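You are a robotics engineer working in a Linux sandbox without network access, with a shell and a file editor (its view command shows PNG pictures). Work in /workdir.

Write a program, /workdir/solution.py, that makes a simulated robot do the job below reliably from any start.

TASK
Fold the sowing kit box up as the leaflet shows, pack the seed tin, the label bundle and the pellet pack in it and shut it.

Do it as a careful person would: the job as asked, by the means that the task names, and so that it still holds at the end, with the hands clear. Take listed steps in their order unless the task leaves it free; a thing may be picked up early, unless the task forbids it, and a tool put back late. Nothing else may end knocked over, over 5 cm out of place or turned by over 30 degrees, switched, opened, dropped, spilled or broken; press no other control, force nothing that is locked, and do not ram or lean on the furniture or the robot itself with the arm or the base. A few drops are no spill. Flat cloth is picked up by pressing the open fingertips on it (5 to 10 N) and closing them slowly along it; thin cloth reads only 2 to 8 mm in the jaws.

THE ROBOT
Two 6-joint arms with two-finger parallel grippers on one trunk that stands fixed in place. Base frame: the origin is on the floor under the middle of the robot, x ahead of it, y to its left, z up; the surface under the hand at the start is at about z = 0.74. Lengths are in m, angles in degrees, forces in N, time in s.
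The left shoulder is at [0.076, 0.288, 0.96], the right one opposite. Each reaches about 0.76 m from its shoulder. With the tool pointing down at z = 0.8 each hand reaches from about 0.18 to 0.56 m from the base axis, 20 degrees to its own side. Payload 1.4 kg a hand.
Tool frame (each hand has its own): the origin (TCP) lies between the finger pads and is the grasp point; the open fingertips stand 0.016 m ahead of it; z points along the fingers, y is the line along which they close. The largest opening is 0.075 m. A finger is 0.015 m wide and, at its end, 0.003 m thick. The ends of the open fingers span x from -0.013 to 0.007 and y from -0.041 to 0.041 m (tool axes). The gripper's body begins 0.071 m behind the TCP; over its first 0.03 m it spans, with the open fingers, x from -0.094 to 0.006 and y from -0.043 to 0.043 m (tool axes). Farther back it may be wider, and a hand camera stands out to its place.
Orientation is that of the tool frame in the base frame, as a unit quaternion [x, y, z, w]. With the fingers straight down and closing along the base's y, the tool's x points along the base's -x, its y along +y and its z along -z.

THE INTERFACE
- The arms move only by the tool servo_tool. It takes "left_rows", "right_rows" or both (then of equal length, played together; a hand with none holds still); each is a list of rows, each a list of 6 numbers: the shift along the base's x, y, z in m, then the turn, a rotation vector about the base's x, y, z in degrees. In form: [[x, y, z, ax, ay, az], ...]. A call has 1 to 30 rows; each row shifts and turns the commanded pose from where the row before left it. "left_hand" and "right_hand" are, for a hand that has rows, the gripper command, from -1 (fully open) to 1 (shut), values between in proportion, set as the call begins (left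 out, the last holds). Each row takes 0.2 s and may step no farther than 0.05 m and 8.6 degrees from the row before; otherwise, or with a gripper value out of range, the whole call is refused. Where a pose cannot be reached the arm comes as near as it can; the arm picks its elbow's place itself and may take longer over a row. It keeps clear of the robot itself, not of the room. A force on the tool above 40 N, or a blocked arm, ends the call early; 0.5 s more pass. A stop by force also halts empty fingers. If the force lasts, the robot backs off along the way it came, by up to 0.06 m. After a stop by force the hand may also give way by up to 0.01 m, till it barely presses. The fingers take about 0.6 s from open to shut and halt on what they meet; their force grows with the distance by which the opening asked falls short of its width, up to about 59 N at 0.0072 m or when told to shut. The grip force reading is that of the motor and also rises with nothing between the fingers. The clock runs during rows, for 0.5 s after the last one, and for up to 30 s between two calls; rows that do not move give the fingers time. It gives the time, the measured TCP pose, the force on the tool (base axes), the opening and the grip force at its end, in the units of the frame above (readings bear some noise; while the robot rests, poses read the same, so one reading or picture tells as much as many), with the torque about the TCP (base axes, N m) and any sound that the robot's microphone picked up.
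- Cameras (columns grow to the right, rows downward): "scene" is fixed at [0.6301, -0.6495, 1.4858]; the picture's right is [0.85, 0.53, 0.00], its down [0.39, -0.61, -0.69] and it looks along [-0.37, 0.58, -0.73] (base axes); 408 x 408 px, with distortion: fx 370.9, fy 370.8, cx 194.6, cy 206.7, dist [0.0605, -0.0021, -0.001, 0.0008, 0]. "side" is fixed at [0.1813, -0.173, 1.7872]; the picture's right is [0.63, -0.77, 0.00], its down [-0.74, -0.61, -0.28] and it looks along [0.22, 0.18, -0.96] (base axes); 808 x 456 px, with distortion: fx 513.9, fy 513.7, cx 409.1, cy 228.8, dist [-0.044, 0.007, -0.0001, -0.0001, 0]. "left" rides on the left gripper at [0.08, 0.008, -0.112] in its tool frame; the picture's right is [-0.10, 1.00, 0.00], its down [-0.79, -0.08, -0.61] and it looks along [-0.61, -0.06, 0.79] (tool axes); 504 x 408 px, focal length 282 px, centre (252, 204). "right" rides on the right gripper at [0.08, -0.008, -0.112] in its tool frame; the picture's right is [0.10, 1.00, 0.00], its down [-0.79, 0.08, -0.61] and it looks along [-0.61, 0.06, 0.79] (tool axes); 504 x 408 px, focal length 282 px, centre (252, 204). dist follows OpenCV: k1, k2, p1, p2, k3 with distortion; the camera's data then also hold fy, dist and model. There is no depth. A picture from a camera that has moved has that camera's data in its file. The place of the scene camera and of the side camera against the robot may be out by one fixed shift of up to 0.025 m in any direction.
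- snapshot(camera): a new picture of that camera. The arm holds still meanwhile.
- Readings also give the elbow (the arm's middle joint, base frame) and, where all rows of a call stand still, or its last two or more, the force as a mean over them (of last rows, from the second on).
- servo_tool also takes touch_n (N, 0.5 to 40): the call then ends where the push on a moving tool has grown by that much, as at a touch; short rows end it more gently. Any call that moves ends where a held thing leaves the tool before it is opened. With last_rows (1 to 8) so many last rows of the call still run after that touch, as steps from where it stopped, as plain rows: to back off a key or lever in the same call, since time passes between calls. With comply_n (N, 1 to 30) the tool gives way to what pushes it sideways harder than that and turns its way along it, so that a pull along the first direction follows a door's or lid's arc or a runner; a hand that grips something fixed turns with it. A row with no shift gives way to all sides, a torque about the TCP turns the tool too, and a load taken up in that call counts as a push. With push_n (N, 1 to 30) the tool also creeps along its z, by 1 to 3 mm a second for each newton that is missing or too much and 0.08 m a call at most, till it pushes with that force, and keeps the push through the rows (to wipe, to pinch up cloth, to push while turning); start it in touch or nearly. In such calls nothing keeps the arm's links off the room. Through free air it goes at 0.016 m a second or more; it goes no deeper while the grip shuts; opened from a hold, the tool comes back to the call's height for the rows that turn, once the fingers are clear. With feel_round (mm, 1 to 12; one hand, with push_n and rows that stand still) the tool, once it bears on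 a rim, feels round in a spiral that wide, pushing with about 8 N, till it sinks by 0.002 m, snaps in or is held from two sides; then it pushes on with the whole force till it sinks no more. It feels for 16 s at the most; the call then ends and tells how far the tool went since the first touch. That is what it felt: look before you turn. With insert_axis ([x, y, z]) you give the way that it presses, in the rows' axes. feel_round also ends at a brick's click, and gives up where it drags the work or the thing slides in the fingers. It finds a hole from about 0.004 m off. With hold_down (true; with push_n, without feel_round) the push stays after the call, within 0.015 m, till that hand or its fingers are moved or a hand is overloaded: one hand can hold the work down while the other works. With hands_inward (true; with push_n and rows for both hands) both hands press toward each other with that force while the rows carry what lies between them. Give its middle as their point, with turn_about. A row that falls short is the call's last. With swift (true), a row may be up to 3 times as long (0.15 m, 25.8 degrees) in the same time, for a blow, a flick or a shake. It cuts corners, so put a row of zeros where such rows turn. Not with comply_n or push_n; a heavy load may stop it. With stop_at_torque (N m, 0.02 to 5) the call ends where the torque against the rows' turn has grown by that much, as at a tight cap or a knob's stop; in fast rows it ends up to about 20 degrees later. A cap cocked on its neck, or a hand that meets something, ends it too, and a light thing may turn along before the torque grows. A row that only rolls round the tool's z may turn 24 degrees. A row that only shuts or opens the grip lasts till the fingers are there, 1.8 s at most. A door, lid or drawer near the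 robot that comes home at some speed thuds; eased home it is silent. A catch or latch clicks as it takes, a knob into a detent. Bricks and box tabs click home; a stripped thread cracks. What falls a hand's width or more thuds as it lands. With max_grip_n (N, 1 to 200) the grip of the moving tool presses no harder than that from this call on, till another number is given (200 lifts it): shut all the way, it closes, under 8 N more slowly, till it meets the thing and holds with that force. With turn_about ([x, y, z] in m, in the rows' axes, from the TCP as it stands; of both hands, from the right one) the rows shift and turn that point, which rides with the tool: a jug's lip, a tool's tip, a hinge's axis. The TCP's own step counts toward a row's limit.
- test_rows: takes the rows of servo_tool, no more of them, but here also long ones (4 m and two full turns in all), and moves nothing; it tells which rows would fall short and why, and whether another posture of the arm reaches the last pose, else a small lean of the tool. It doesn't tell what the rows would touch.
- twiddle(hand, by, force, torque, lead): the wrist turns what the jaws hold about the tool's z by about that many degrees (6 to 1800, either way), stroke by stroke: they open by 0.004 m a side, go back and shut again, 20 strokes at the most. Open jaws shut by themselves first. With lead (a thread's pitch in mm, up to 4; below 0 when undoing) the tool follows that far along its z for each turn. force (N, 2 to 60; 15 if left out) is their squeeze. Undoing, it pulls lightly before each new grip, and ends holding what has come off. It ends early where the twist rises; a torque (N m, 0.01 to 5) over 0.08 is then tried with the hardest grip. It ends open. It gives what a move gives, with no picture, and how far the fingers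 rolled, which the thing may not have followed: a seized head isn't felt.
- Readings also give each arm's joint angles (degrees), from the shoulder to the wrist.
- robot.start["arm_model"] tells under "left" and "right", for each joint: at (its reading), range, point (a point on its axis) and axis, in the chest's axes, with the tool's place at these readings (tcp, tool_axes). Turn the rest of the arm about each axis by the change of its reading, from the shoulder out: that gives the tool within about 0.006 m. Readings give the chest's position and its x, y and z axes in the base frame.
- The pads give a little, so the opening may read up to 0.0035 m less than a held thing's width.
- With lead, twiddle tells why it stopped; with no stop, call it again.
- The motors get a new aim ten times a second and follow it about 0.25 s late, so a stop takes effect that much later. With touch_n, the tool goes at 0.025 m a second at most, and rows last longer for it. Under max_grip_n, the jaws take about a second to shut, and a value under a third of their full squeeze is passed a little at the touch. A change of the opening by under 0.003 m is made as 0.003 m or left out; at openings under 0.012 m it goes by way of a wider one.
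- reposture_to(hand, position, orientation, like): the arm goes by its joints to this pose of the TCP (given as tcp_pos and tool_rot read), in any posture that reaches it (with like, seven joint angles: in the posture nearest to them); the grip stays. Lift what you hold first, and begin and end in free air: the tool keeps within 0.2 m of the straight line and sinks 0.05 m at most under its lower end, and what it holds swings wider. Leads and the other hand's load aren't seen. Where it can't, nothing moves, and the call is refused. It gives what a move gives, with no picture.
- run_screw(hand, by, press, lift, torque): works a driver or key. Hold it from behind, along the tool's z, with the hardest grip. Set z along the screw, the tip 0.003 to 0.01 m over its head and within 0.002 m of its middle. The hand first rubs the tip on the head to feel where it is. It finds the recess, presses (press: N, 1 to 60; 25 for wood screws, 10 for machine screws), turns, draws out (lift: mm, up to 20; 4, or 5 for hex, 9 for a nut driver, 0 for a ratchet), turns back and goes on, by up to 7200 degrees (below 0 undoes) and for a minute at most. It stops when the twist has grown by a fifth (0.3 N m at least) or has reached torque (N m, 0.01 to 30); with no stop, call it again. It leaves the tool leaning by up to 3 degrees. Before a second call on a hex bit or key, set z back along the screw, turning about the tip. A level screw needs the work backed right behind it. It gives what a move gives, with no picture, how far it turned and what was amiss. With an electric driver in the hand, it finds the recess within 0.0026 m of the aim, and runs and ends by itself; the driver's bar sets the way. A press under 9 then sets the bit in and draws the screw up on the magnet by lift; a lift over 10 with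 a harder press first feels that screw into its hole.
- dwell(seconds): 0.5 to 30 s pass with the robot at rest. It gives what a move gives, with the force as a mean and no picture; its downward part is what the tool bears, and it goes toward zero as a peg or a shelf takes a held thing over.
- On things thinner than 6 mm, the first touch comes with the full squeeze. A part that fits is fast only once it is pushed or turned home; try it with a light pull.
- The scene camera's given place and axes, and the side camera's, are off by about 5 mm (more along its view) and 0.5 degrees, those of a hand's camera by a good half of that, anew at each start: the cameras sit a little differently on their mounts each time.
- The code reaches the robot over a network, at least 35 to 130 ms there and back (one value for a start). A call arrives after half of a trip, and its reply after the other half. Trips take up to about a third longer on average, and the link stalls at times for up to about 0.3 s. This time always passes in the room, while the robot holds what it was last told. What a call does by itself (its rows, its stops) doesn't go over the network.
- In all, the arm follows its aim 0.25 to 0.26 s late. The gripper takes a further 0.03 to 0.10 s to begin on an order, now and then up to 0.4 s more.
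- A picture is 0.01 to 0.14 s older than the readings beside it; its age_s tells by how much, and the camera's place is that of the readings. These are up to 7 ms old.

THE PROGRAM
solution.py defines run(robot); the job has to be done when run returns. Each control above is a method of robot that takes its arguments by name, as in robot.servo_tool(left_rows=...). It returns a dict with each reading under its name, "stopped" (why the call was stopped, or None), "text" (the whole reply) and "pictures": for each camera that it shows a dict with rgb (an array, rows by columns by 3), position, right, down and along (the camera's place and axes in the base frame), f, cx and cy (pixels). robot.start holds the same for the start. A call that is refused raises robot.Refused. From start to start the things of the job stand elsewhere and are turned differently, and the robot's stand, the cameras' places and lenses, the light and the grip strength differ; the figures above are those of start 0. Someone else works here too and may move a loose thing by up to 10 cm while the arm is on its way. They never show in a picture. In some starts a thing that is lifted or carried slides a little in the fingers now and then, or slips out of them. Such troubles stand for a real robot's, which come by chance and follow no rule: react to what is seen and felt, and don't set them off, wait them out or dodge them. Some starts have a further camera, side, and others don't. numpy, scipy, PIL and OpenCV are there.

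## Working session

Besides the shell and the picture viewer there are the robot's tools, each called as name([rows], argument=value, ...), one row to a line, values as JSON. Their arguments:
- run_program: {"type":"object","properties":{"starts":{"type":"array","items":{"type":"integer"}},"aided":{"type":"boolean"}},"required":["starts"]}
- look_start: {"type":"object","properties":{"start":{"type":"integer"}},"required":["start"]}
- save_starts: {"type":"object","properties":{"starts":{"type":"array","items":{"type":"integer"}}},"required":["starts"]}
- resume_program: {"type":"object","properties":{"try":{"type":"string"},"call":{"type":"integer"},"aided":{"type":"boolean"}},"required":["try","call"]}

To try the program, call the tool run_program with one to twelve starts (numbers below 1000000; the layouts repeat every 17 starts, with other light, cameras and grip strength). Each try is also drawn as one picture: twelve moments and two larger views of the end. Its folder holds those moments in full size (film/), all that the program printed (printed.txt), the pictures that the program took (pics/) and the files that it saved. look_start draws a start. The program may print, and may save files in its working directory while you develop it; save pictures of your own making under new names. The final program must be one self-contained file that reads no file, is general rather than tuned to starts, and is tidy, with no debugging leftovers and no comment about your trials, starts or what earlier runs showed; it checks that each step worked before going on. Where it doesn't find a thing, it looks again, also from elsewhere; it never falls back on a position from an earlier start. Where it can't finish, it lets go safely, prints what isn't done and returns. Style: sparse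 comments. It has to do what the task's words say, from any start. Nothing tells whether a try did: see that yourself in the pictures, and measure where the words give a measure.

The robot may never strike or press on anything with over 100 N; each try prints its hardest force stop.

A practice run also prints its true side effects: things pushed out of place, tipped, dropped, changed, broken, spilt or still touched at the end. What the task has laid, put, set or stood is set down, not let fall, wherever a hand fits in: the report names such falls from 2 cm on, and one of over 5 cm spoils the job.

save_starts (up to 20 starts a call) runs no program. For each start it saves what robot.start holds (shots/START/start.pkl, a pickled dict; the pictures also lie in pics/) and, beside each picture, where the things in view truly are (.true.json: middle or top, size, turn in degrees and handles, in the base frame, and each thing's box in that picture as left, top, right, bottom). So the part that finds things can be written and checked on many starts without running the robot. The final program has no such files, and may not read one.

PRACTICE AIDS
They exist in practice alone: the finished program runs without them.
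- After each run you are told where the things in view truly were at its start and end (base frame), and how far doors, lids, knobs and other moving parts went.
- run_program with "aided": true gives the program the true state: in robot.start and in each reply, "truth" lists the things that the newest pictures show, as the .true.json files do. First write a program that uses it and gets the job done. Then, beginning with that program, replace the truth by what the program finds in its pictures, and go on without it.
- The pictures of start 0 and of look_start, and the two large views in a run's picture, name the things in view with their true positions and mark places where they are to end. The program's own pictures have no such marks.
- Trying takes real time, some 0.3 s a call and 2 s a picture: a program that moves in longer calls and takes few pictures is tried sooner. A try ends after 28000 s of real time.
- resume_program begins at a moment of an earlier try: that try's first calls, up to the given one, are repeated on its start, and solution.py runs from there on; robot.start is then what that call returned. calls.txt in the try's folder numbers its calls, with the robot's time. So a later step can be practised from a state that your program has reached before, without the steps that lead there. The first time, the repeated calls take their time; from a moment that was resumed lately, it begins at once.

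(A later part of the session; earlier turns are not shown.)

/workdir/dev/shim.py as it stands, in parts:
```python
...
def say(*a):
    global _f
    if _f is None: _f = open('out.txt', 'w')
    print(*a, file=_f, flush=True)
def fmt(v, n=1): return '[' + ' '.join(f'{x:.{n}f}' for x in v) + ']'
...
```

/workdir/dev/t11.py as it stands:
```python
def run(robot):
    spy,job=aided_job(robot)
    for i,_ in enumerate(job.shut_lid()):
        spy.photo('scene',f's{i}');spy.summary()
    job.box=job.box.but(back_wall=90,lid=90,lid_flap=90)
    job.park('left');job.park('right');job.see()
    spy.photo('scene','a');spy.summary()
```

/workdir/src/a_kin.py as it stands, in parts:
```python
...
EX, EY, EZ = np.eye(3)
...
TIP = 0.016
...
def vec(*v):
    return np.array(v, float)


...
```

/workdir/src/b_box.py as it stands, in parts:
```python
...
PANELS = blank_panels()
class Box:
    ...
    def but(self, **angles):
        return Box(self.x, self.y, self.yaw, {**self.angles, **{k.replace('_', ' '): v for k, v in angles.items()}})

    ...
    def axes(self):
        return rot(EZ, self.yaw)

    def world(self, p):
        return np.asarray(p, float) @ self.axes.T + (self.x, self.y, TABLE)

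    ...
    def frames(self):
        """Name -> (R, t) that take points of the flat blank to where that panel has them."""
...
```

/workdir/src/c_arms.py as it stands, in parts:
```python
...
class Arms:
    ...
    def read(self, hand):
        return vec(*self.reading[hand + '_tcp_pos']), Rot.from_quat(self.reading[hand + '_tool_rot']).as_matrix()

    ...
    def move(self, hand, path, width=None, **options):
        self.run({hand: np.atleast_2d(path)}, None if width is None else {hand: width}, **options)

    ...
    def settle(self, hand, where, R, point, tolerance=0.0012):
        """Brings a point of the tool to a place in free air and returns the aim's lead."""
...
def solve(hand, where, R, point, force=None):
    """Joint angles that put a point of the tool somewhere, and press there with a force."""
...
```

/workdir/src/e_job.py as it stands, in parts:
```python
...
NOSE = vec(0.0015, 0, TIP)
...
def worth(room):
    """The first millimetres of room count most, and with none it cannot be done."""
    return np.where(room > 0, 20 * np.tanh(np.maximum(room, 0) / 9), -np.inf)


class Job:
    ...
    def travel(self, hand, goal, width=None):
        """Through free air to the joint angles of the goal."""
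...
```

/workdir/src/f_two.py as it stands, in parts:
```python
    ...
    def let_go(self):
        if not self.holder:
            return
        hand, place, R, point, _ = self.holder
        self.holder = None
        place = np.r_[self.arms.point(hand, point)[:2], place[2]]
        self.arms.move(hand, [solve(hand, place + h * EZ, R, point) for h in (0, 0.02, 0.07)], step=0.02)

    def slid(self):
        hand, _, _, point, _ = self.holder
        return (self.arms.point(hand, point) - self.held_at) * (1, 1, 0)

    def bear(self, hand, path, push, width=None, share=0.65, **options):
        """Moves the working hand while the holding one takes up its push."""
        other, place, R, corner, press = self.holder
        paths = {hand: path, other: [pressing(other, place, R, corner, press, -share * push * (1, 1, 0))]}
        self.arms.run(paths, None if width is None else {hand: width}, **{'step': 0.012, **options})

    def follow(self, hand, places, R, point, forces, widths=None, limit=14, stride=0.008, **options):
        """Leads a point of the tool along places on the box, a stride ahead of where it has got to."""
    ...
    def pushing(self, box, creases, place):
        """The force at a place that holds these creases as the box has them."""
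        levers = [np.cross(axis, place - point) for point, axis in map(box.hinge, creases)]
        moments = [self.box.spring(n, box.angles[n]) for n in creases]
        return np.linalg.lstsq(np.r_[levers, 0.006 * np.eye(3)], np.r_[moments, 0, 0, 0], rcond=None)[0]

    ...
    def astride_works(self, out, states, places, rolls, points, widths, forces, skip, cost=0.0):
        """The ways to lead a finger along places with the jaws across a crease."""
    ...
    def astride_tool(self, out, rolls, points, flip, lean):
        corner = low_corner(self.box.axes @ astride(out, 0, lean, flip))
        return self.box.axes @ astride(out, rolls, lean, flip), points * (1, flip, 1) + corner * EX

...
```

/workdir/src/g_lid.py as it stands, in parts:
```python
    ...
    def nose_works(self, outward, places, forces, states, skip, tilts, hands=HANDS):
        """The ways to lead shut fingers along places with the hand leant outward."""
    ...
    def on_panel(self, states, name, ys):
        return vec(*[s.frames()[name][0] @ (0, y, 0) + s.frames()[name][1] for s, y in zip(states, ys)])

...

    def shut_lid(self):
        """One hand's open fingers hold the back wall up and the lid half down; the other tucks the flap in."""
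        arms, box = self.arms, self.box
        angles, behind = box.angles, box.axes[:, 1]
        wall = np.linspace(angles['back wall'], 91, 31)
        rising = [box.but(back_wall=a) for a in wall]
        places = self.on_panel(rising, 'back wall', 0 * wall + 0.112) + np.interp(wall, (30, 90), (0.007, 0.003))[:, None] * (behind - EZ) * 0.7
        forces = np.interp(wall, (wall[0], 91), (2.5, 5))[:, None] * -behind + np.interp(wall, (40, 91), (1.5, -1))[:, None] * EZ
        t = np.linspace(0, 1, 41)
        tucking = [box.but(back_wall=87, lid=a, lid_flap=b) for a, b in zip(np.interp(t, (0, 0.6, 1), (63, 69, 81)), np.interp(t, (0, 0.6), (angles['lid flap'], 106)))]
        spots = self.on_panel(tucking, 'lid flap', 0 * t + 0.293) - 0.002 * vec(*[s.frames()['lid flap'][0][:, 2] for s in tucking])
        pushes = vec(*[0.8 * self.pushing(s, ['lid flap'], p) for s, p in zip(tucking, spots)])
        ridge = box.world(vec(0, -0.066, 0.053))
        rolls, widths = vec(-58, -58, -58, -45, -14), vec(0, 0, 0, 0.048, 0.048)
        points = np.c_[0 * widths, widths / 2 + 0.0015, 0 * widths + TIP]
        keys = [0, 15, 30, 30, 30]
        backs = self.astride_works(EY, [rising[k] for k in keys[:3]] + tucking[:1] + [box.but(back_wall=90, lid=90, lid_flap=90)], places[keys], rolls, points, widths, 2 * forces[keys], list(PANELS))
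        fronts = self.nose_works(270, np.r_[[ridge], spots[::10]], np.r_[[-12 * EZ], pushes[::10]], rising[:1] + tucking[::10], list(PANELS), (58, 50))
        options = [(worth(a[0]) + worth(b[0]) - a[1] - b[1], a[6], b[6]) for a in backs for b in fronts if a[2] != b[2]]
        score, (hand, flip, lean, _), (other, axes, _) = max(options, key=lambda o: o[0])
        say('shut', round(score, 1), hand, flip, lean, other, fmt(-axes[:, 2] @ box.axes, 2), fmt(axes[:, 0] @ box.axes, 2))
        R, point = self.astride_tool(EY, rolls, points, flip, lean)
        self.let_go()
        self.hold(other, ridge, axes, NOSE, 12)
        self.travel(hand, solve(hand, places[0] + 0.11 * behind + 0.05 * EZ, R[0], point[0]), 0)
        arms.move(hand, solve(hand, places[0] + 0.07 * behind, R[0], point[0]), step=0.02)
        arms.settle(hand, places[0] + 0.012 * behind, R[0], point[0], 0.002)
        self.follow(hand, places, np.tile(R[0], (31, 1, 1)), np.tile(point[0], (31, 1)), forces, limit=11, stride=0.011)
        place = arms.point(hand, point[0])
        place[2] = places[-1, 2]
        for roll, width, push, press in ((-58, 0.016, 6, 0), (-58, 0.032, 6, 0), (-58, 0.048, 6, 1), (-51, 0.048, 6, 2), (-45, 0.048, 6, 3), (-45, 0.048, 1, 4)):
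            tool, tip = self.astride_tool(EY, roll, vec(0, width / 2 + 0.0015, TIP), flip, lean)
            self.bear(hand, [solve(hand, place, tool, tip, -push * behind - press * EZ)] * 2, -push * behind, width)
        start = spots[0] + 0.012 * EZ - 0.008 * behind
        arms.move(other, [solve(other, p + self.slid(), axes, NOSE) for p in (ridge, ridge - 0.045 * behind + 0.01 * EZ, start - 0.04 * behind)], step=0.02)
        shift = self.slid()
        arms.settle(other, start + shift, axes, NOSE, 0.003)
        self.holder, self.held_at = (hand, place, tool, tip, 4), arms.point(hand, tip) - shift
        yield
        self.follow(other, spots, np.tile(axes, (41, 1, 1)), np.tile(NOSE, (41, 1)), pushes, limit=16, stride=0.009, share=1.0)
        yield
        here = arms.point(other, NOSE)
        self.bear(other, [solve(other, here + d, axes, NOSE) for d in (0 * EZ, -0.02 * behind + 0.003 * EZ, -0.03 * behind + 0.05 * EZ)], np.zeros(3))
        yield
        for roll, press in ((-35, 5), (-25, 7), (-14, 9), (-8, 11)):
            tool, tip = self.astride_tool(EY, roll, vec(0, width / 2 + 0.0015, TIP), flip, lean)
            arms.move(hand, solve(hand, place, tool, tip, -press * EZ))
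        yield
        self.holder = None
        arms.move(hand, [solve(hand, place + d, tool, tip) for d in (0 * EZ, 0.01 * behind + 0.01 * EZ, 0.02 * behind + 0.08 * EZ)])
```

View /workdir/pics/m.png

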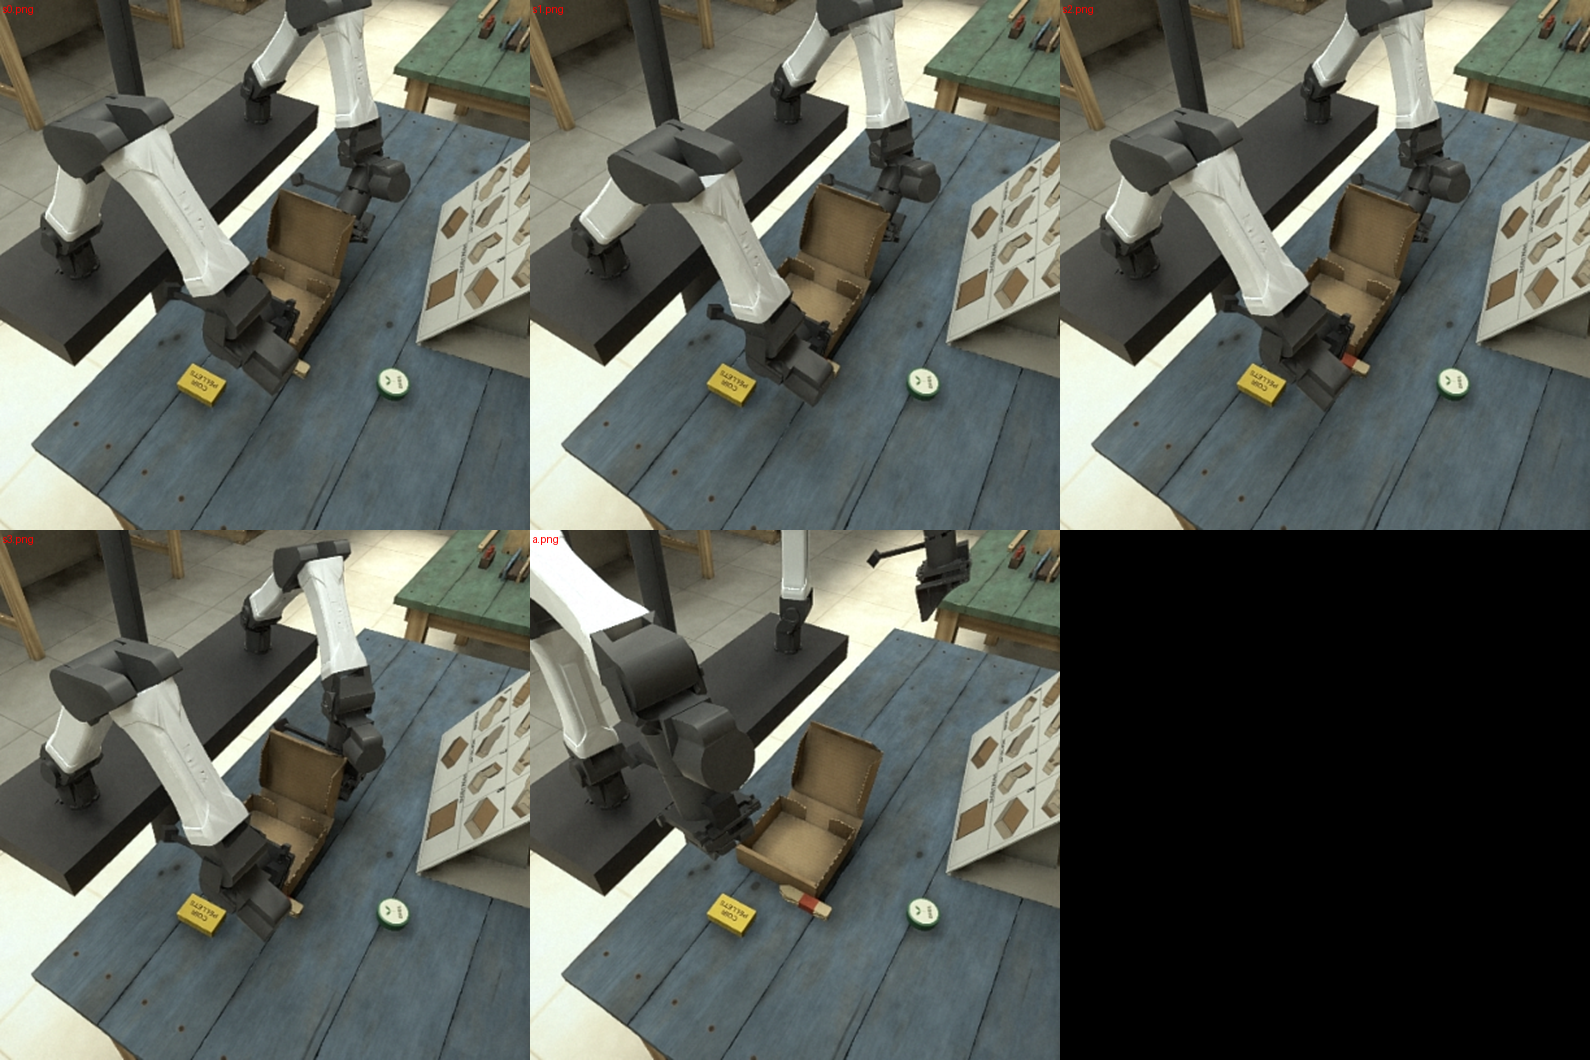

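```bash
cd /workdir && python - <<'P'
s=open('/workdir/src/g_lid.py').read()
a=s.index("    def shut_lid(self):")
s=s[:a]+'''    def shut_lid(self):
        """One hand's open fingers hold the back wall up and the lid half down; the other tucks the flap in."""
        arms, box = self.arms, self.box
        angles, behind, width = box.angles, box.axes[:, 1], 0.048
        t = np.linspace(0, 1, 41)
        wall, lid = np.interp(t, (0, 0.8), (angles['back wall'], 91)), np.interp(t, (0, 0.8, 1), (angles['lid'], max(angles['lid'], 46), 62))
        rising = [box.but(back_wall=a, lid=b) for a, b in zip(wall, lid)]
        places, rolls = self.on_panel(rising, 'lid', 0 * t + 0.164), np.interp(lid, (46, 62), (-57, -44))
        forces = np.interp(t, (0, 0.8), (1, 4.5))[:, None] * -behind - np.interp(t, (0.4, 1), (0, 2))[:, None] * EZ
        tucking = [box.but(back_wall=87, lid=a, lid_flap=b) for a, b in zip(np.interp(t, (0, 0.6, 1), (64, 69, 81)), np.interp(t, (0, 0.6), (angles['lid flap'], 106)))]
        spots = self.on_panel(tucking, 'lid flap', 0 * t + 0.293) - 0.002 * vec(*[s.frames()['lid flap'][0][:, 2] for s in tucking])
        pushes = vec(*[0.8 * self.pushing(s, ['lid flap'], p) for s, p in zip(tucking, spots)])
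        stop = box.world(vec(0, -0.08, 0.036))
        upper, lower = np.tile((0, -width / 2 - 0.0015, TIP), (41, 1)), vec(0, width / 2 + 0.0015, TIP)
        backs = self.astride_works(EY, *[a[::10] for a in (rising, places, rolls, upper, 0 * t + width, 2 * forces)], list(PANELS))
        fronts = self.nose_works(270, np.r_[[stop], spots[::10]], np.r_[[6 * behind], pushes[::10]], rising[:1] + tucking[::10], list(PANELS), (52, 45, 58))
        options = [(worth(a[0]) + worth(b[0]) - a[1] - b[1], a[6], b[6]) for a in backs for b in fronts if a[2] != b[2]]
        score, (hand, flip, lean, _), (other, axes, _) = max(options, key=lambda o: o[0])
        say('shut', round(score, 1), hand, flip, lean, other, fmt(-axes[:, 2] @ box.axes, 2), fmt(axes[:, 0] @ box.axes, 2))
        R, point = self.astride_tool(EY, rolls, upper, flip, lean)
        self.let_go()
        self.travel(other, solve(other, stop - 0.03 * behind + 0.04 * EZ, axes, NOSE), 0)
        lead = arms.settle(other, stop - 0.006 * behind, axes, NOSE, 0.002)
        self.holder, self.held_at = (other, stop + lead, axes, NOSE, 0), stop
        self.travel(hand, solve(hand, places[0] + 0.08 * behind + 0.04 * EZ, R[0], point[0]), width)
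        arms.move(hand, solve(hand, places[0] + 0.05 * behind, R[0], point[0]), step=0.02)
        arms.settle(hand, places[0] + 0.012 * behind, R[0], point[0], 0.002)
        self.follow(hand, places, R, point, forces, limit=11, stride=0.012, share=1.0)
        tool, tip = self.astride_tool(EY, rolls[-1], lower, flip, lean)
        place, shift = arms.point(hand, tip), self.slid()
        self.bear(hand, [solve(hand, place, tool, tip, -3 * EZ)], np.zeros(3))
        yield
        start = spots[0] + 0.012 * EZ - 0.008 * behind
        arms.move(other, [solve(other, p + shift, axes, NOSE) for p in (stop - 0.04 * behind, start - 0.04 * behind)], step=0.02)
        self.holder, self.held_at = (hand, place, tool, tip, 3), place - shift
        arms.settle(other, start + self.slid(), axes, NOSE, 0.003)
        yield
        self.follow(other, spots, np.tile(axes, (41, 1, 1)), np.tile(NOSE, (41, 1)), pushes, limit=16, stride=0.009, share=1.0)
        yield
        here = arms.point(other, NOSE)
        self.bear(other, [solve(other, here + d, axes, NOSE) for d in (0 * EZ, -0.02 * behind + 0.003 * EZ, -0.03 * behind + 0.05 * EZ)], np.zeros(3))
        yield
        for roll, press in ((-35, 5), (-25, 7), (-14, 9), (-8, 11)):
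            tool, tip = self.astride_tool(EY, roll, lower, flip, lean)
            arms.move(hand, solve(hand, place, tool, tip, -press * EZ))
        yield
        self.holder = None
        arms.move(hand, [solve(hand, place + d, tool, tip) for d in (0 * EZ, 0.01 * behind + 0.01 * EZ, 0.02 * behind + 0.08 * EZ)])
'''
open('/workdir/src/g_lid.py','w').write(s)
P
./mk dev/t11.py 0 054 727; grep -v err /tmp/dry/out.txt | grep -v '^#' | head -3
```

```text
dry ok, calls 42
== box 367 -57 -0.1 FW=89 WT=86 IW=93 BW=34 L=24 LF=60 LS=89 LFE=90 LBE=84 LLW=101 RS=89 RFE=90 RBE=84 RLW=99
shut 39.1 left 1 0 right [-0.00 -0.79 0.62] [-1.00 0.00 -0.00]
== box 367 -57 -0.1 FW=89 WT=86 IW=93 BW=34 L=24 LF=60 LS=89 LFE=90 LBE=84 LLW=101 RS=89 RFE=90 RBE=84 RLW=99
```

```bash
cd /workdir && ls && wc -l src/*.py dev/*.py solution.py && cat mk && cat src/g_lid.py
```

```text
dev
mk
o
oe
of
pics
runs
shots
solution.py
src
start0
tr.py
   163 src/a_kin.py
   128 src/b_box.py
   130 src/c_arms.py
   107 src/e_job.py
   386 src/f_two.py
   173 src/g_lid.py
    28 dev/col.py
    43 dev/dry.py
    16 dev/e1.py
    25 dev/e2.py
    25 dev/e3.py
    30 dev/e4.py
    30 dev/e5.py
    27 dev/e6.py
    20 dev/feas.py
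    28 dev/fit0.py
    70 dev/fit1.py
    38 dev/fit2.py
    19 dev/fr.py
    29 dev/geo.py
    17 dev/hs.py
     6 dev/jl.py
    24 dev/kin.py
    15 dev/kin0.py
    11 dev/lf.py
   146 dev/lib0.py
    14 dev/mont.py
   225 dev/old_pincer.py
   259 dev/old_two.py
    18 dev/p1.py
    40 dev/plan.py
    96 dev/shim.py
    10 dev/slot.py
     6 dev/t1.py
     9 dev/t10.py
     7 dev/t11.py
    16 dev/t2.py
    22 dev/t3.py
    16 dev/t4.py
    13 dev/t5.py
    10 dev/t6.py
    25 dev/t7.py
    27 dev/t8.py
    11 dev/t9.py
    15 dev/top.py
  1192 solution.py
  3765 total
#!/bin/bash
# mk test.py [start] [run call]
cd /workdir; python - "$3" "$4" > /tmp/state.py <<'P'
import sys,glob,pickle
b=pickle.dumps(pickle.load(open(glob.glob(f'runs/{sys.argv[1]}*/states.pkl')[0],'rb'))[int(sys.argv[2])]) if sys.argv[1] else None
print('\nSTATE_BYTES =',repr(b))
P
cat src/*.py /tmp/state.py dev/shim.py "$1" > solution.py; python dev/dry.py ${2:-0}

    def drags(self, hand, spots, states, press):
        """Ways to keep a fingertip on a spot of the card while the box moves through these states."""
        R = leaning(*grid(range(0, 360, 45), (0, 15, 30, 42), range(0, 360, 30)))
        R = R[np.unique(np.round(R.reshape(-1, 9), 3) + 0.0, axis=0, return_index=True)[1]]
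        corner = CORNERS[np.argmin(R[:, 2] @ CORNERS.T, axis=1)]
        found = []
        for spot in spots:
            keep, room, joints = np.arange(len(R)), np.full(len(R), 20.0), np.zeros((len(R), len(states), 6))
            for k, box in enumerate(states):
                axes = rot(EZ, box.yaw - states[0].yaw) @ R[keep]
                joints[keep, k], margin = ik(hand, box.world(vec(*spot, CARD)) - apply(axes, corner[keep]), axes)
                keep, margin = keep[margin > 6], margin[margin > 6]
                room[keep] = np.minimum.reduce([room[keep], margin - 3, self.rooms(hand, joints[keep, k], 0, box, box.flat())])
                keep = keep[room[keep] > 2]
            found += [(worth(room[i]) - 8 * (1 + R[i, 2, 2]), joints[i], spot, R[i], corner[i]) for i in keep]
        return sorted(found, key=lambda f: -f[0])[:150]

    def shift(self, goal, spots, press=7):
        """Slides the box over the table under a fingertip of each hand."""
        arms, box = self.arms, self.box
        start = vec(box.x, box.y, box.yaw)
        way = vec(*(goal[:2] - start[:2]), wrap(goal[2] - box.yaw))
        count = int(max(np.linalg.norm(way[:2]) / 0.02, abs(way[2]) / 5)) + 3
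        states = [Box(*(start + t * way), box.angles) for t in np.linspace(0, 1, count)]
        left, right = found = [self.drags(h, spots, [Box(*(start + t * way), box.angles) for t in (0, 0.33, 0.67, 1)], press) for h in HANDS]
        if not left or not right:
            raise Trouble('no way to slide the box')
        spheres = [arm_spheres(h, vec(*[f[1] for f in fs]), 0) for h, fs in zip(HANDS, found)]
        gaps = vec(*[sphere_gap(s, spheres[1]).min(-1) for s in spheres[0]])
        span = np.linalg.norm(vec(*[f[2] for f in left])[:, None] - vec(*[f[2] for f in right]), axis=-1)
        score = worth(500 * gaps - 8) + vec(*[f[0] for f in left])[:, None] + [f[0] for f in right] + 60 * np.minimum(span, 0.2)
        score[span < 0.09] = -np.inf
        if score.max() == -np.inf:
            raise Trouble('no way to slide the box')
        chosen = {h: fs[i][2:] for h, fs, i in zip(HANDS, found, np.unravel_index(np.argmax(score), score.shape))}
        say('shift', round(score.max(), 1), *[f'{h} {c[0]} {fmt(-c[1][:, 2], 2)}' for h, c in chosen.items()])
        self.let_go()
        for hand in HANDS:
            self.park(hand)
        local = {}
        for hand, (spot, R, corner) in chosen.items():
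            self.hold(hand, box.world(vec(*spot, CARD)), R, corner, press)
            local[hand] = np.r_[box.local(self.held_at)[:2], CARD]
        lead = {h: np.zeros(3) for h in HANDS}
        for state in states[1:] + states[-1:] * 2:
            turn = rot(EZ, state.yaw - box.yaw)
            arms.run({h: [solve(h, state.world(local[h]) + lead[h], turn @ R, corner, -press * EZ)] for h, (_, R, corner) in chosen.items()}, step=0.015)
            for hand, (_, _, corner) in chosen.items():
                lead[hand] = np.clip(lead[hand] + 0.5 * (state.world(local[hand]) - arms.point(hand, corner)) * (1, 1, 0), -0.04, 0.04)
        self.box, self.holder = states[-1], None
        places = {h: np.r_[arms.point(h, corner)[:2], TABLE + CARD] for h, (_, _, corner) in chosen.items()}
        arms.run({h: [solve(h, places[h] + z * EZ, turn @ R, corner) for z in (0, 0.02, 0.07)] for h, (_, R, corner) in chosen.items()}, step=0.02)

    def nose_works(self, outward, places, forces, states, skip, tilts, hands=HANDS):
        """The ways to lead shut fingers along places with the hand leant outward."""
        swing, tilt, spin = grid((-30, -15, 0, 15, 30), tilts, range(0, 360, 30))
        R, works = self.box.axes @ leaning(outward + swing, tilt, spin), []
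        for hand in hands:
            q, margin = ik(hand, places[:, None] - R @ NOSE, R)
            for i in np.flatnonzero(margin.min(0) > 4):
                aims = solve(hand, places, R[i], NOSE, forces)
                room = min(min(self.rooms(hand, a, 0, s, skip) for a, s in zip(q[:, i], states)), margin[:, i].min(), joint_room(aims).min() + 4, 20)
                cost = 0.1 * abs(swing[i]) + 0.3 * abs(tilt[i] - tilts[0]) + 5 * max(-R[i, 2, 0], 0)
                works.append((room, cost, hand, q[:, i], aims, 0, (hand, R[i], q[:, i])))
        return works

    def on_panel(self, states, name, ys):
        return vec(*[s.frames()[name][0] @ (0, y, 0) + s.frames()[name][1] for s, y in zip(states, ys)])

    def push_lid(self, states, places, forces, holds):
        path = [a[::10] for a in (places, forces, states)]
        works = self.nose_works(90, *path, ['back wall', 'lid', 'lid flap'], (58, 50, 66))
        (hand, R, q), stance, score = self.pair(works, holds, path[2], 12, forces[-1], 'the lid')
        say('lid', round(score, 1), hand, fmt(-R[:, 2] @ self.box.axes, 2), fmt(R[:, 0] @ self.box.axes, 2), 'hold', stance[0], fmt(self.box.local(stance[1]) * 1e3), fmt(-stance[2][:, 2] @ self.box.axes, 2))
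        self.take_hold(stance, hand, q, 0)
        behind = self.box.axes[:, 1]
        clear = max(behind @ (self.on_panel(states[:1], 'lid flap', [0.31])[0] - places[0]), 0) + 0.008
        self.travel(hand, solve(hand, places[0] + clear * behind + 0.04 * EZ, R, NOSE), 0)
        self.arms.move(hand, solve(hand, places[0] + clear * behind, R, NOSE), step=0.02)
        self.arms.settle(hand, places[0] + 0.01 * behind, R, NOSE, 0.003)
        axes, points = np.tile(R, (len(places), 1, 1)), np.tile(NOSE, (len(places), 1))
        self.follow(hand, places[:61], axes, points, forces, limit=10, stride=0.025)
        at = self.follow(hand, places[60:], axes, points, forces[60:], limit=11, stride=0.009)
        return hand, R, at

    def lift_lid(self, holds):
        """Carries the lid up by its flap, so that it stays off the table."""
        arms, angles = self.arms, self.box.angles
        total = np.linspace(angles['back wall'] + angles['lid'], 63, 61)
        states = [self.box.but(back_wall=0.53 * a, lid=0.47 * a) for a in total]
        places = self.on_panel(states, 'lid flap', 0 * total + 0.286)
        rolls, widths = np.minimum(angles['lid flap'] - 88 + total, 18), 0 * total + 0.003
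        points, forces = np.tile(TIP * EZ, (61, 1)), np.c_[0 * total, -sind(total), cosd(total)] @ self.box.axes.T
        path = [a[::10] for a in (states, places, rolls, points, widths + 0.02, forces)]
        (hand, flip, lean, q), stance, score = self.pair(self.astride_works(EY, *path, ['lid', 'lid flap']), holds, path[0], 10, forces[30], 'the lid')
        say('lid', round(score, 1), hand, flip, lean, 'hold', stance[0], fmt(self.box.local(stance[1]) * 1e3), fmt(-stance[2][:, 2] @ self.box.axes, 2))
        self.take_hold(stance, hand, q, 0.03)
        R, point = self.astride_tool(EY, rolls, points, flip, lean)
        self.travel(hand, solve(hand, places[0] - 0.07 * R[0][:, 2], R[0], point[0]), 0.03)
        arms.settle(hand, places[0], R[0], point[0], 0.003)
        say('jaws', arms.jaws(hand, 0, 14))
        at = self.follow(hand, places, R, point, forces, limit=9, stride=0.03)
        back = np.arange(at, min(at - 1, 13), -6)
        self.bear(hand, [solve(hand, places[k], R[k], point[k]) for k in back], np.zeros(3), step=0.025)
        arms.jaws(hand, 0.04)
        k = back[-1]
        arms.move(hand, solve(hand, places[k] - 0.07 * R[k][:, 2], R[k], point[k]))

    def raise_back(self, holds):
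        """Gets under the lid, goes down it to its crease and pushes the back wall up against the ears."""
        angles, t = self.box.angles, np.linspace(0, 3, 91)
        wall = np.interp(t, (0, 1, 1.5, 2, 3), (angles['back wall'], 26, 10, 6, 93))
        lid = np.interp(t, (0, 1, 1.5, 2, 2.4), (angles['lid'], 44, 60, 57, 29))
        states = [self.box.but(back_wall=a, lid=b) for a, b in zip(wall, lid)]
        places = self.on_panel(states, 'lid', np.interp(t, (1, 2), (0.25, 0.1275))) - np.interp(t, (0, 0.5), (0.012, 0))[:, None] * EZ
        places[60:] = self.on_panel(states[60:], 'back wall', np.interp(wall[60:], (6, 40, 70), (0.127, 0.124, 0.117)))
        places[:, 2] = np.maximum(places[:, 2], TABLE + 0.005)
        forces = vec(*[0.8 * self.pushing(s, ['back wall' if k >= 60 else 'lid'], p) for k, (s, p) in enumerate(zip(states, places))])
        forces[45:60] = np.linspace(forces[45], forces[60], 15)
        forces[57:72] -= 2.5 * self.box.axes[:, 1]
        hand, R, at = self.push_lid(states, places, forces, holds)
        back = vec(*[self.box.world((0, y, z)) for y, z in ((0.1, 0.04), (0.14, 0.035), (0.19, 0.06), (0.22, 0.1))])
        self.bear(hand, solve(hand, back, R, NOSE), np.zeros(3), step=0.025)

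    def shut_lid(self):
        """One hand's open fingers hold the back wall up and the lid half down; the other tucks the flap in."""
        arms, box = self.arms, self.box
        angles, behind, width = box.angles, box.axes[:, 1], 0.048
        t = np.linspace(0, 1, 41)
        wall, lid = np.interp(t, (0, 0.8), (angles['back wall'], 91)), np.interp(t, (0, 0.8, 1), (angles['lid'], max(angles['lid'], 46), 62))
        rising = [box.but(back_wall=a, lid=b) for a, b in zip(wall, lid)]
        places, rolls = self.on_panel(rising, 'lid', 0 * t + 0.164), np.interp(lid, (46, 62), (-57, -44))
        forces = np.interp(t, (0, 0.8), (1, 4.5))[:, None] * -behind - np.interp(t, (0.4, 1), (0, 2))[:, None] * EZ
        tucking = [box.but(back_wall=87, lid=a, lid_flap=b) for a, b in zip(np.interp(t, (0, 0.6, 1), (64, 69, 81)), np.interp(t, (0, 0.6), (angles['lid flap'], 106)))]
        spots = self.on_panel(tucking, 'lid flap', 0 * t + 0.293) - 0.002 * vec(*[s.frames()['lid flap'][0][:, 2] for s in tucking])
        pushes = vec(*[0.8 * self.pushing(s, ['lid flap'], p) for s, p in zip(tucking, spots)])
        stop = box.world(vec(0, -0.08, 0.036))
        upper, lower = np.tile((0, -width / 2 - 0.0015, TIP), (41, 1)), vec(0, width / 2 + 0.0015, TIP)
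        backs = self.astride_works(EY, *[a[::10] for a in (rising, places, rolls, upper, 0 * t + width, 2 * forces)], list(PANELS))
        fronts = self.nose_works(270, np.r_[[stop], spots[::10]], np.r_[[6 * behind], pushes[::10]], rising[:1] + tucking[::10], list(PANELS), (52, 45, 58))
        options = [(worth(a[0]) + worth(b[0]) - a[1] - b[1], a[6], b[6]) for a in backs for b in fronts if a[2] != b[2]]
        score, (hand, flip, lean, _), (other, axes, _) = max(options, key=lambda o: o[0])
        say('shut', round(score, 1), hand, flip, lean, other, fmt(-axes[:, 2] @ box.axes, 2), fmt(axes[:, 0] @ box.axes, 2))
        R, point = self.astride_tool(EY, rolls, upper, flip, lean)
        self.let_go()
        self.travel(other, solve(other, stop - 0.03 * behind + 0.04 * EZ, axes, NOSE), 0)
        lead = arms.settle(other, stop - 0.006 * behind, axes, NOSE, 0.002)
        self.holder, self.held_at = (other, stop + lead, axes, NOSE, 0), stop
        self.travel(hand, solve(hand, places[0] + 0.08 * behind + 0.04 * EZ, R[0], point[0]), width)
        arms.move(hand, solve(hand, places[0] + 0.05 * behind, R[0], point[0]), step=0.02)
        arms.settle(hand, places[0] + 0.012 * behind, R[0], point[0], 0.002)
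        self.follow(hand, places, R, point, forces, limit=11, stride=0.012, share=1.0)
        tool, tip = self.astride_tool(EY, rolls[-1], lower, flip, lean)
        place, shift = arms.point(hand, tip), self.slid()
        self.bear(hand, [solve(hand, place, tool, tip, -3 * EZ)], np.zeros(3))
        yield
        start = spots[0] + 0.012 * EZ - 0.008 * behind
        arms.move(other, [solve(other, p + shift, axes, NOSE) for p in (stop - 0.04 * behind, start - 0.04 * behind)], step=0.02)
        self.holder, self.held_at = (hand, place, tool, tip, 3), place - shift
        arms.settle(other, start + self.slid(), axes, NOSE, 0.003)
        yield
        self.follow(other, spots, np.tile(axes, (41, 1, 1)), np.tile(NOSE, (41, 1)), pushes, limit=16, stride=0.009, share=1.0)
        yield
        here = arms.point(other, NOSE)
        self.bear(other, [solve(other, here + d, axes, NOSE) for d in (0 * EZ, -0.02 * behind + 0.003 * EZ, -0.03 * behind + 0.05 * EZ)], np.zeros(3))
        yield
        for roll, press in ((-35, 5), (-25, 7), (-14, 9), (-8, 11)):
            tool, tip = self.astride_tool(EY, roll, lower, flip, lean)
            arms.move(hand, solve(hand, place, tool, tip, -press * EZ))
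        yield
        self.holder = None
        arms.move(hand, [solve(hand, place + d, tool, tip) for d in (0 * EZ, 0.01 * behind + 0.01 * EZ, 0.02 * behind + 0.08 * EZ)])
```

resume_program(try="runs/054_start0", call=727, aided=true)

```text
start 0: the program ran to its end; ended at 1277 s after 46 calls; force stops 0; side effects: none; picture: runs/056_start0/film.png
truly, at the start (base frame, m): sowing kit box middle [0.406, 0.093, 0.741], turned 16.0 degrees; seed tin middle [0.613, -0.158, 0.75], turned 118.0 degrees; sowing kit box inside top [0.406, 0.094, 0.743], turned 16.0 degrees; label bundle middle [0.431, -0.2, 0.749], turned -17.0 degrees; pellet pack middle [0.342, -0.332, 0.75], turned -178.0 degrees; sowing kit box left side middle [0.305, 0.063, 0.741], turned to -0.0 degrees (shut 90.0, open 0.0); sowing kit box left back ear middle [0.277, 0.159, 0.741], turned to 0.0 degrees (shut 90.0, open 0.0); sowing kit box left front ear middle [0.334, -0.036, 0.741], turned to -0.0 degrees (shut 90.0, open 0.0); sowing kit box back wall middle [0.378, 0.189, 0.741], turned to -0.0 degrees (shut 90.0, open 0.0); sowing kit box front wall middle [0.435, -0.004, 0.741], turned to -0.0 degrees (shut 90.0, open 0.0); sowing kit box wall top middle [0.442, -0.03, 0.741], turned to -0.0 degrees (shut 90.0, open 0.0); sowing kit box inner wall middle [0.45, -0.056, 0.741], turned to 0.0 degrees (shut 90.0, open 0.0); sowing kit box right side middle [0.508, 0.122, 0.741], turned to -0.0 degrees (shut 90.0, open 0.0); sowing kit box left lid wing middle [0.258, 0.257, 0.741], turned to 0.0 degrees (shut 90.0, open 0.0); sowing kit box lid middle [0.351, 0.281, 0.741], turned to 0.0 degrees (shut 90.0, open 0.0); sowing kit box right back ear middle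 [0.479, 0.218, 0.741], turned to 0.0 degrees (shut 90.0, open 0.0)
truly, at the end (base frame, m): sowing kit box middle [0.376, -0.066, 0.741], turned 0.0 degrees; seed tin middle [0.613, -0.158, 0.75], turned 118.0 degrees; sowing kit box inside top [0.376, -0.065, 0.743], turned 0.0 degrees; label bundle middle [0.431, -0.2, 0.749], turned -17.0 degrees; pellet pack middle [0.342, -0.332, 0.75], turned -178.0 degrees; sowing kit box wall top middle [0.376, -0.14, 0.79], turned to 86.2 degrees (shut 90.0, open 0.0); sowing kit box front wall middle [0.376, -0.143, 0.766], turned to 89.4 degrees (shut 90.0, open 0.0); sowing kit box inner wall middle [0.376, -0.136, 0.766], turned to 92.9 degrees (shut 90.0, open 0.0); sowing kit box lid flap middle [0.376, 0.035, 0.939], turned to 7.9 degrees (shut 90.0, open 0.0); sowing kit box lid middle [0.376, 0.041, 0.848], turned to 44.7 degrees (shut 90.0, open 0.0); sowing kit box left lid wing middle [0.302, 0.023, 0.851], turned to 100.6 degrees (shut 90.0, open 0.0); sowing kit box left side middle [0.294, -0.067, 0.766], turned to 89.1 degrees (shut 90.0, open 0.0); sowing kit box right lid wing middle [0.45, 0.023, 0.851], turned to 98.9 degrees (shut 90.0, open 0.0); sowing kit box right side middle [0.458, -0.066, 0.766], turned to 89.1 degrees (shut 90.0, open 0.0); leaflet middle [0.672, 0.172, 0.873], turned -79.0 degrees; sowing kit box back wall middle [0.376, 0.027, 0.759], turned to 47.1 degrees (shut 90.0, open 0.0)
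truly, parts that move: sowing kit box left side turns from 90 (shut) to 0 (open) degrees: -0 at the start, -0 to 89.1 on the way, 89.1 at the end; sowing kit box left back ear turns from 90 (shut) to 0 (open) degrees: 0 at the start, 0 to 90.1 on the way, 89.2 at the end; sowing kit box left front ear turns from 90 (shut) to 0 (open) degrees: -0 at the start, -0 to -0 on the way, -0 at the end; sowing kit box back wall turns from 90 (shut) to 0 (open) degrees: -0 at the start, -0 to 90.6 on the way, 47.1 at the end; sowing kit box front wall turns from 90 (shut) to 0 (open) degrees: -0 at the start, -0 to 89.4 on the way, 89.4 at the end; sowing kit box wall top turns from 90 (shut) to 0 (open) degrees: -0 at the start, -0 to 86.2 on the way, 86.2 at the end; sowing kit box inner wall turns from 90 (shut) to 0 (open) degrees: 0 at the start, 0 to 92.9 on the way, 92.9 at the end; sowing kit box right side turns from 90 (shut) to 0 (open) degrees: -0 at the start, -0 to 89.1 on the way, 89.1 at the end
```

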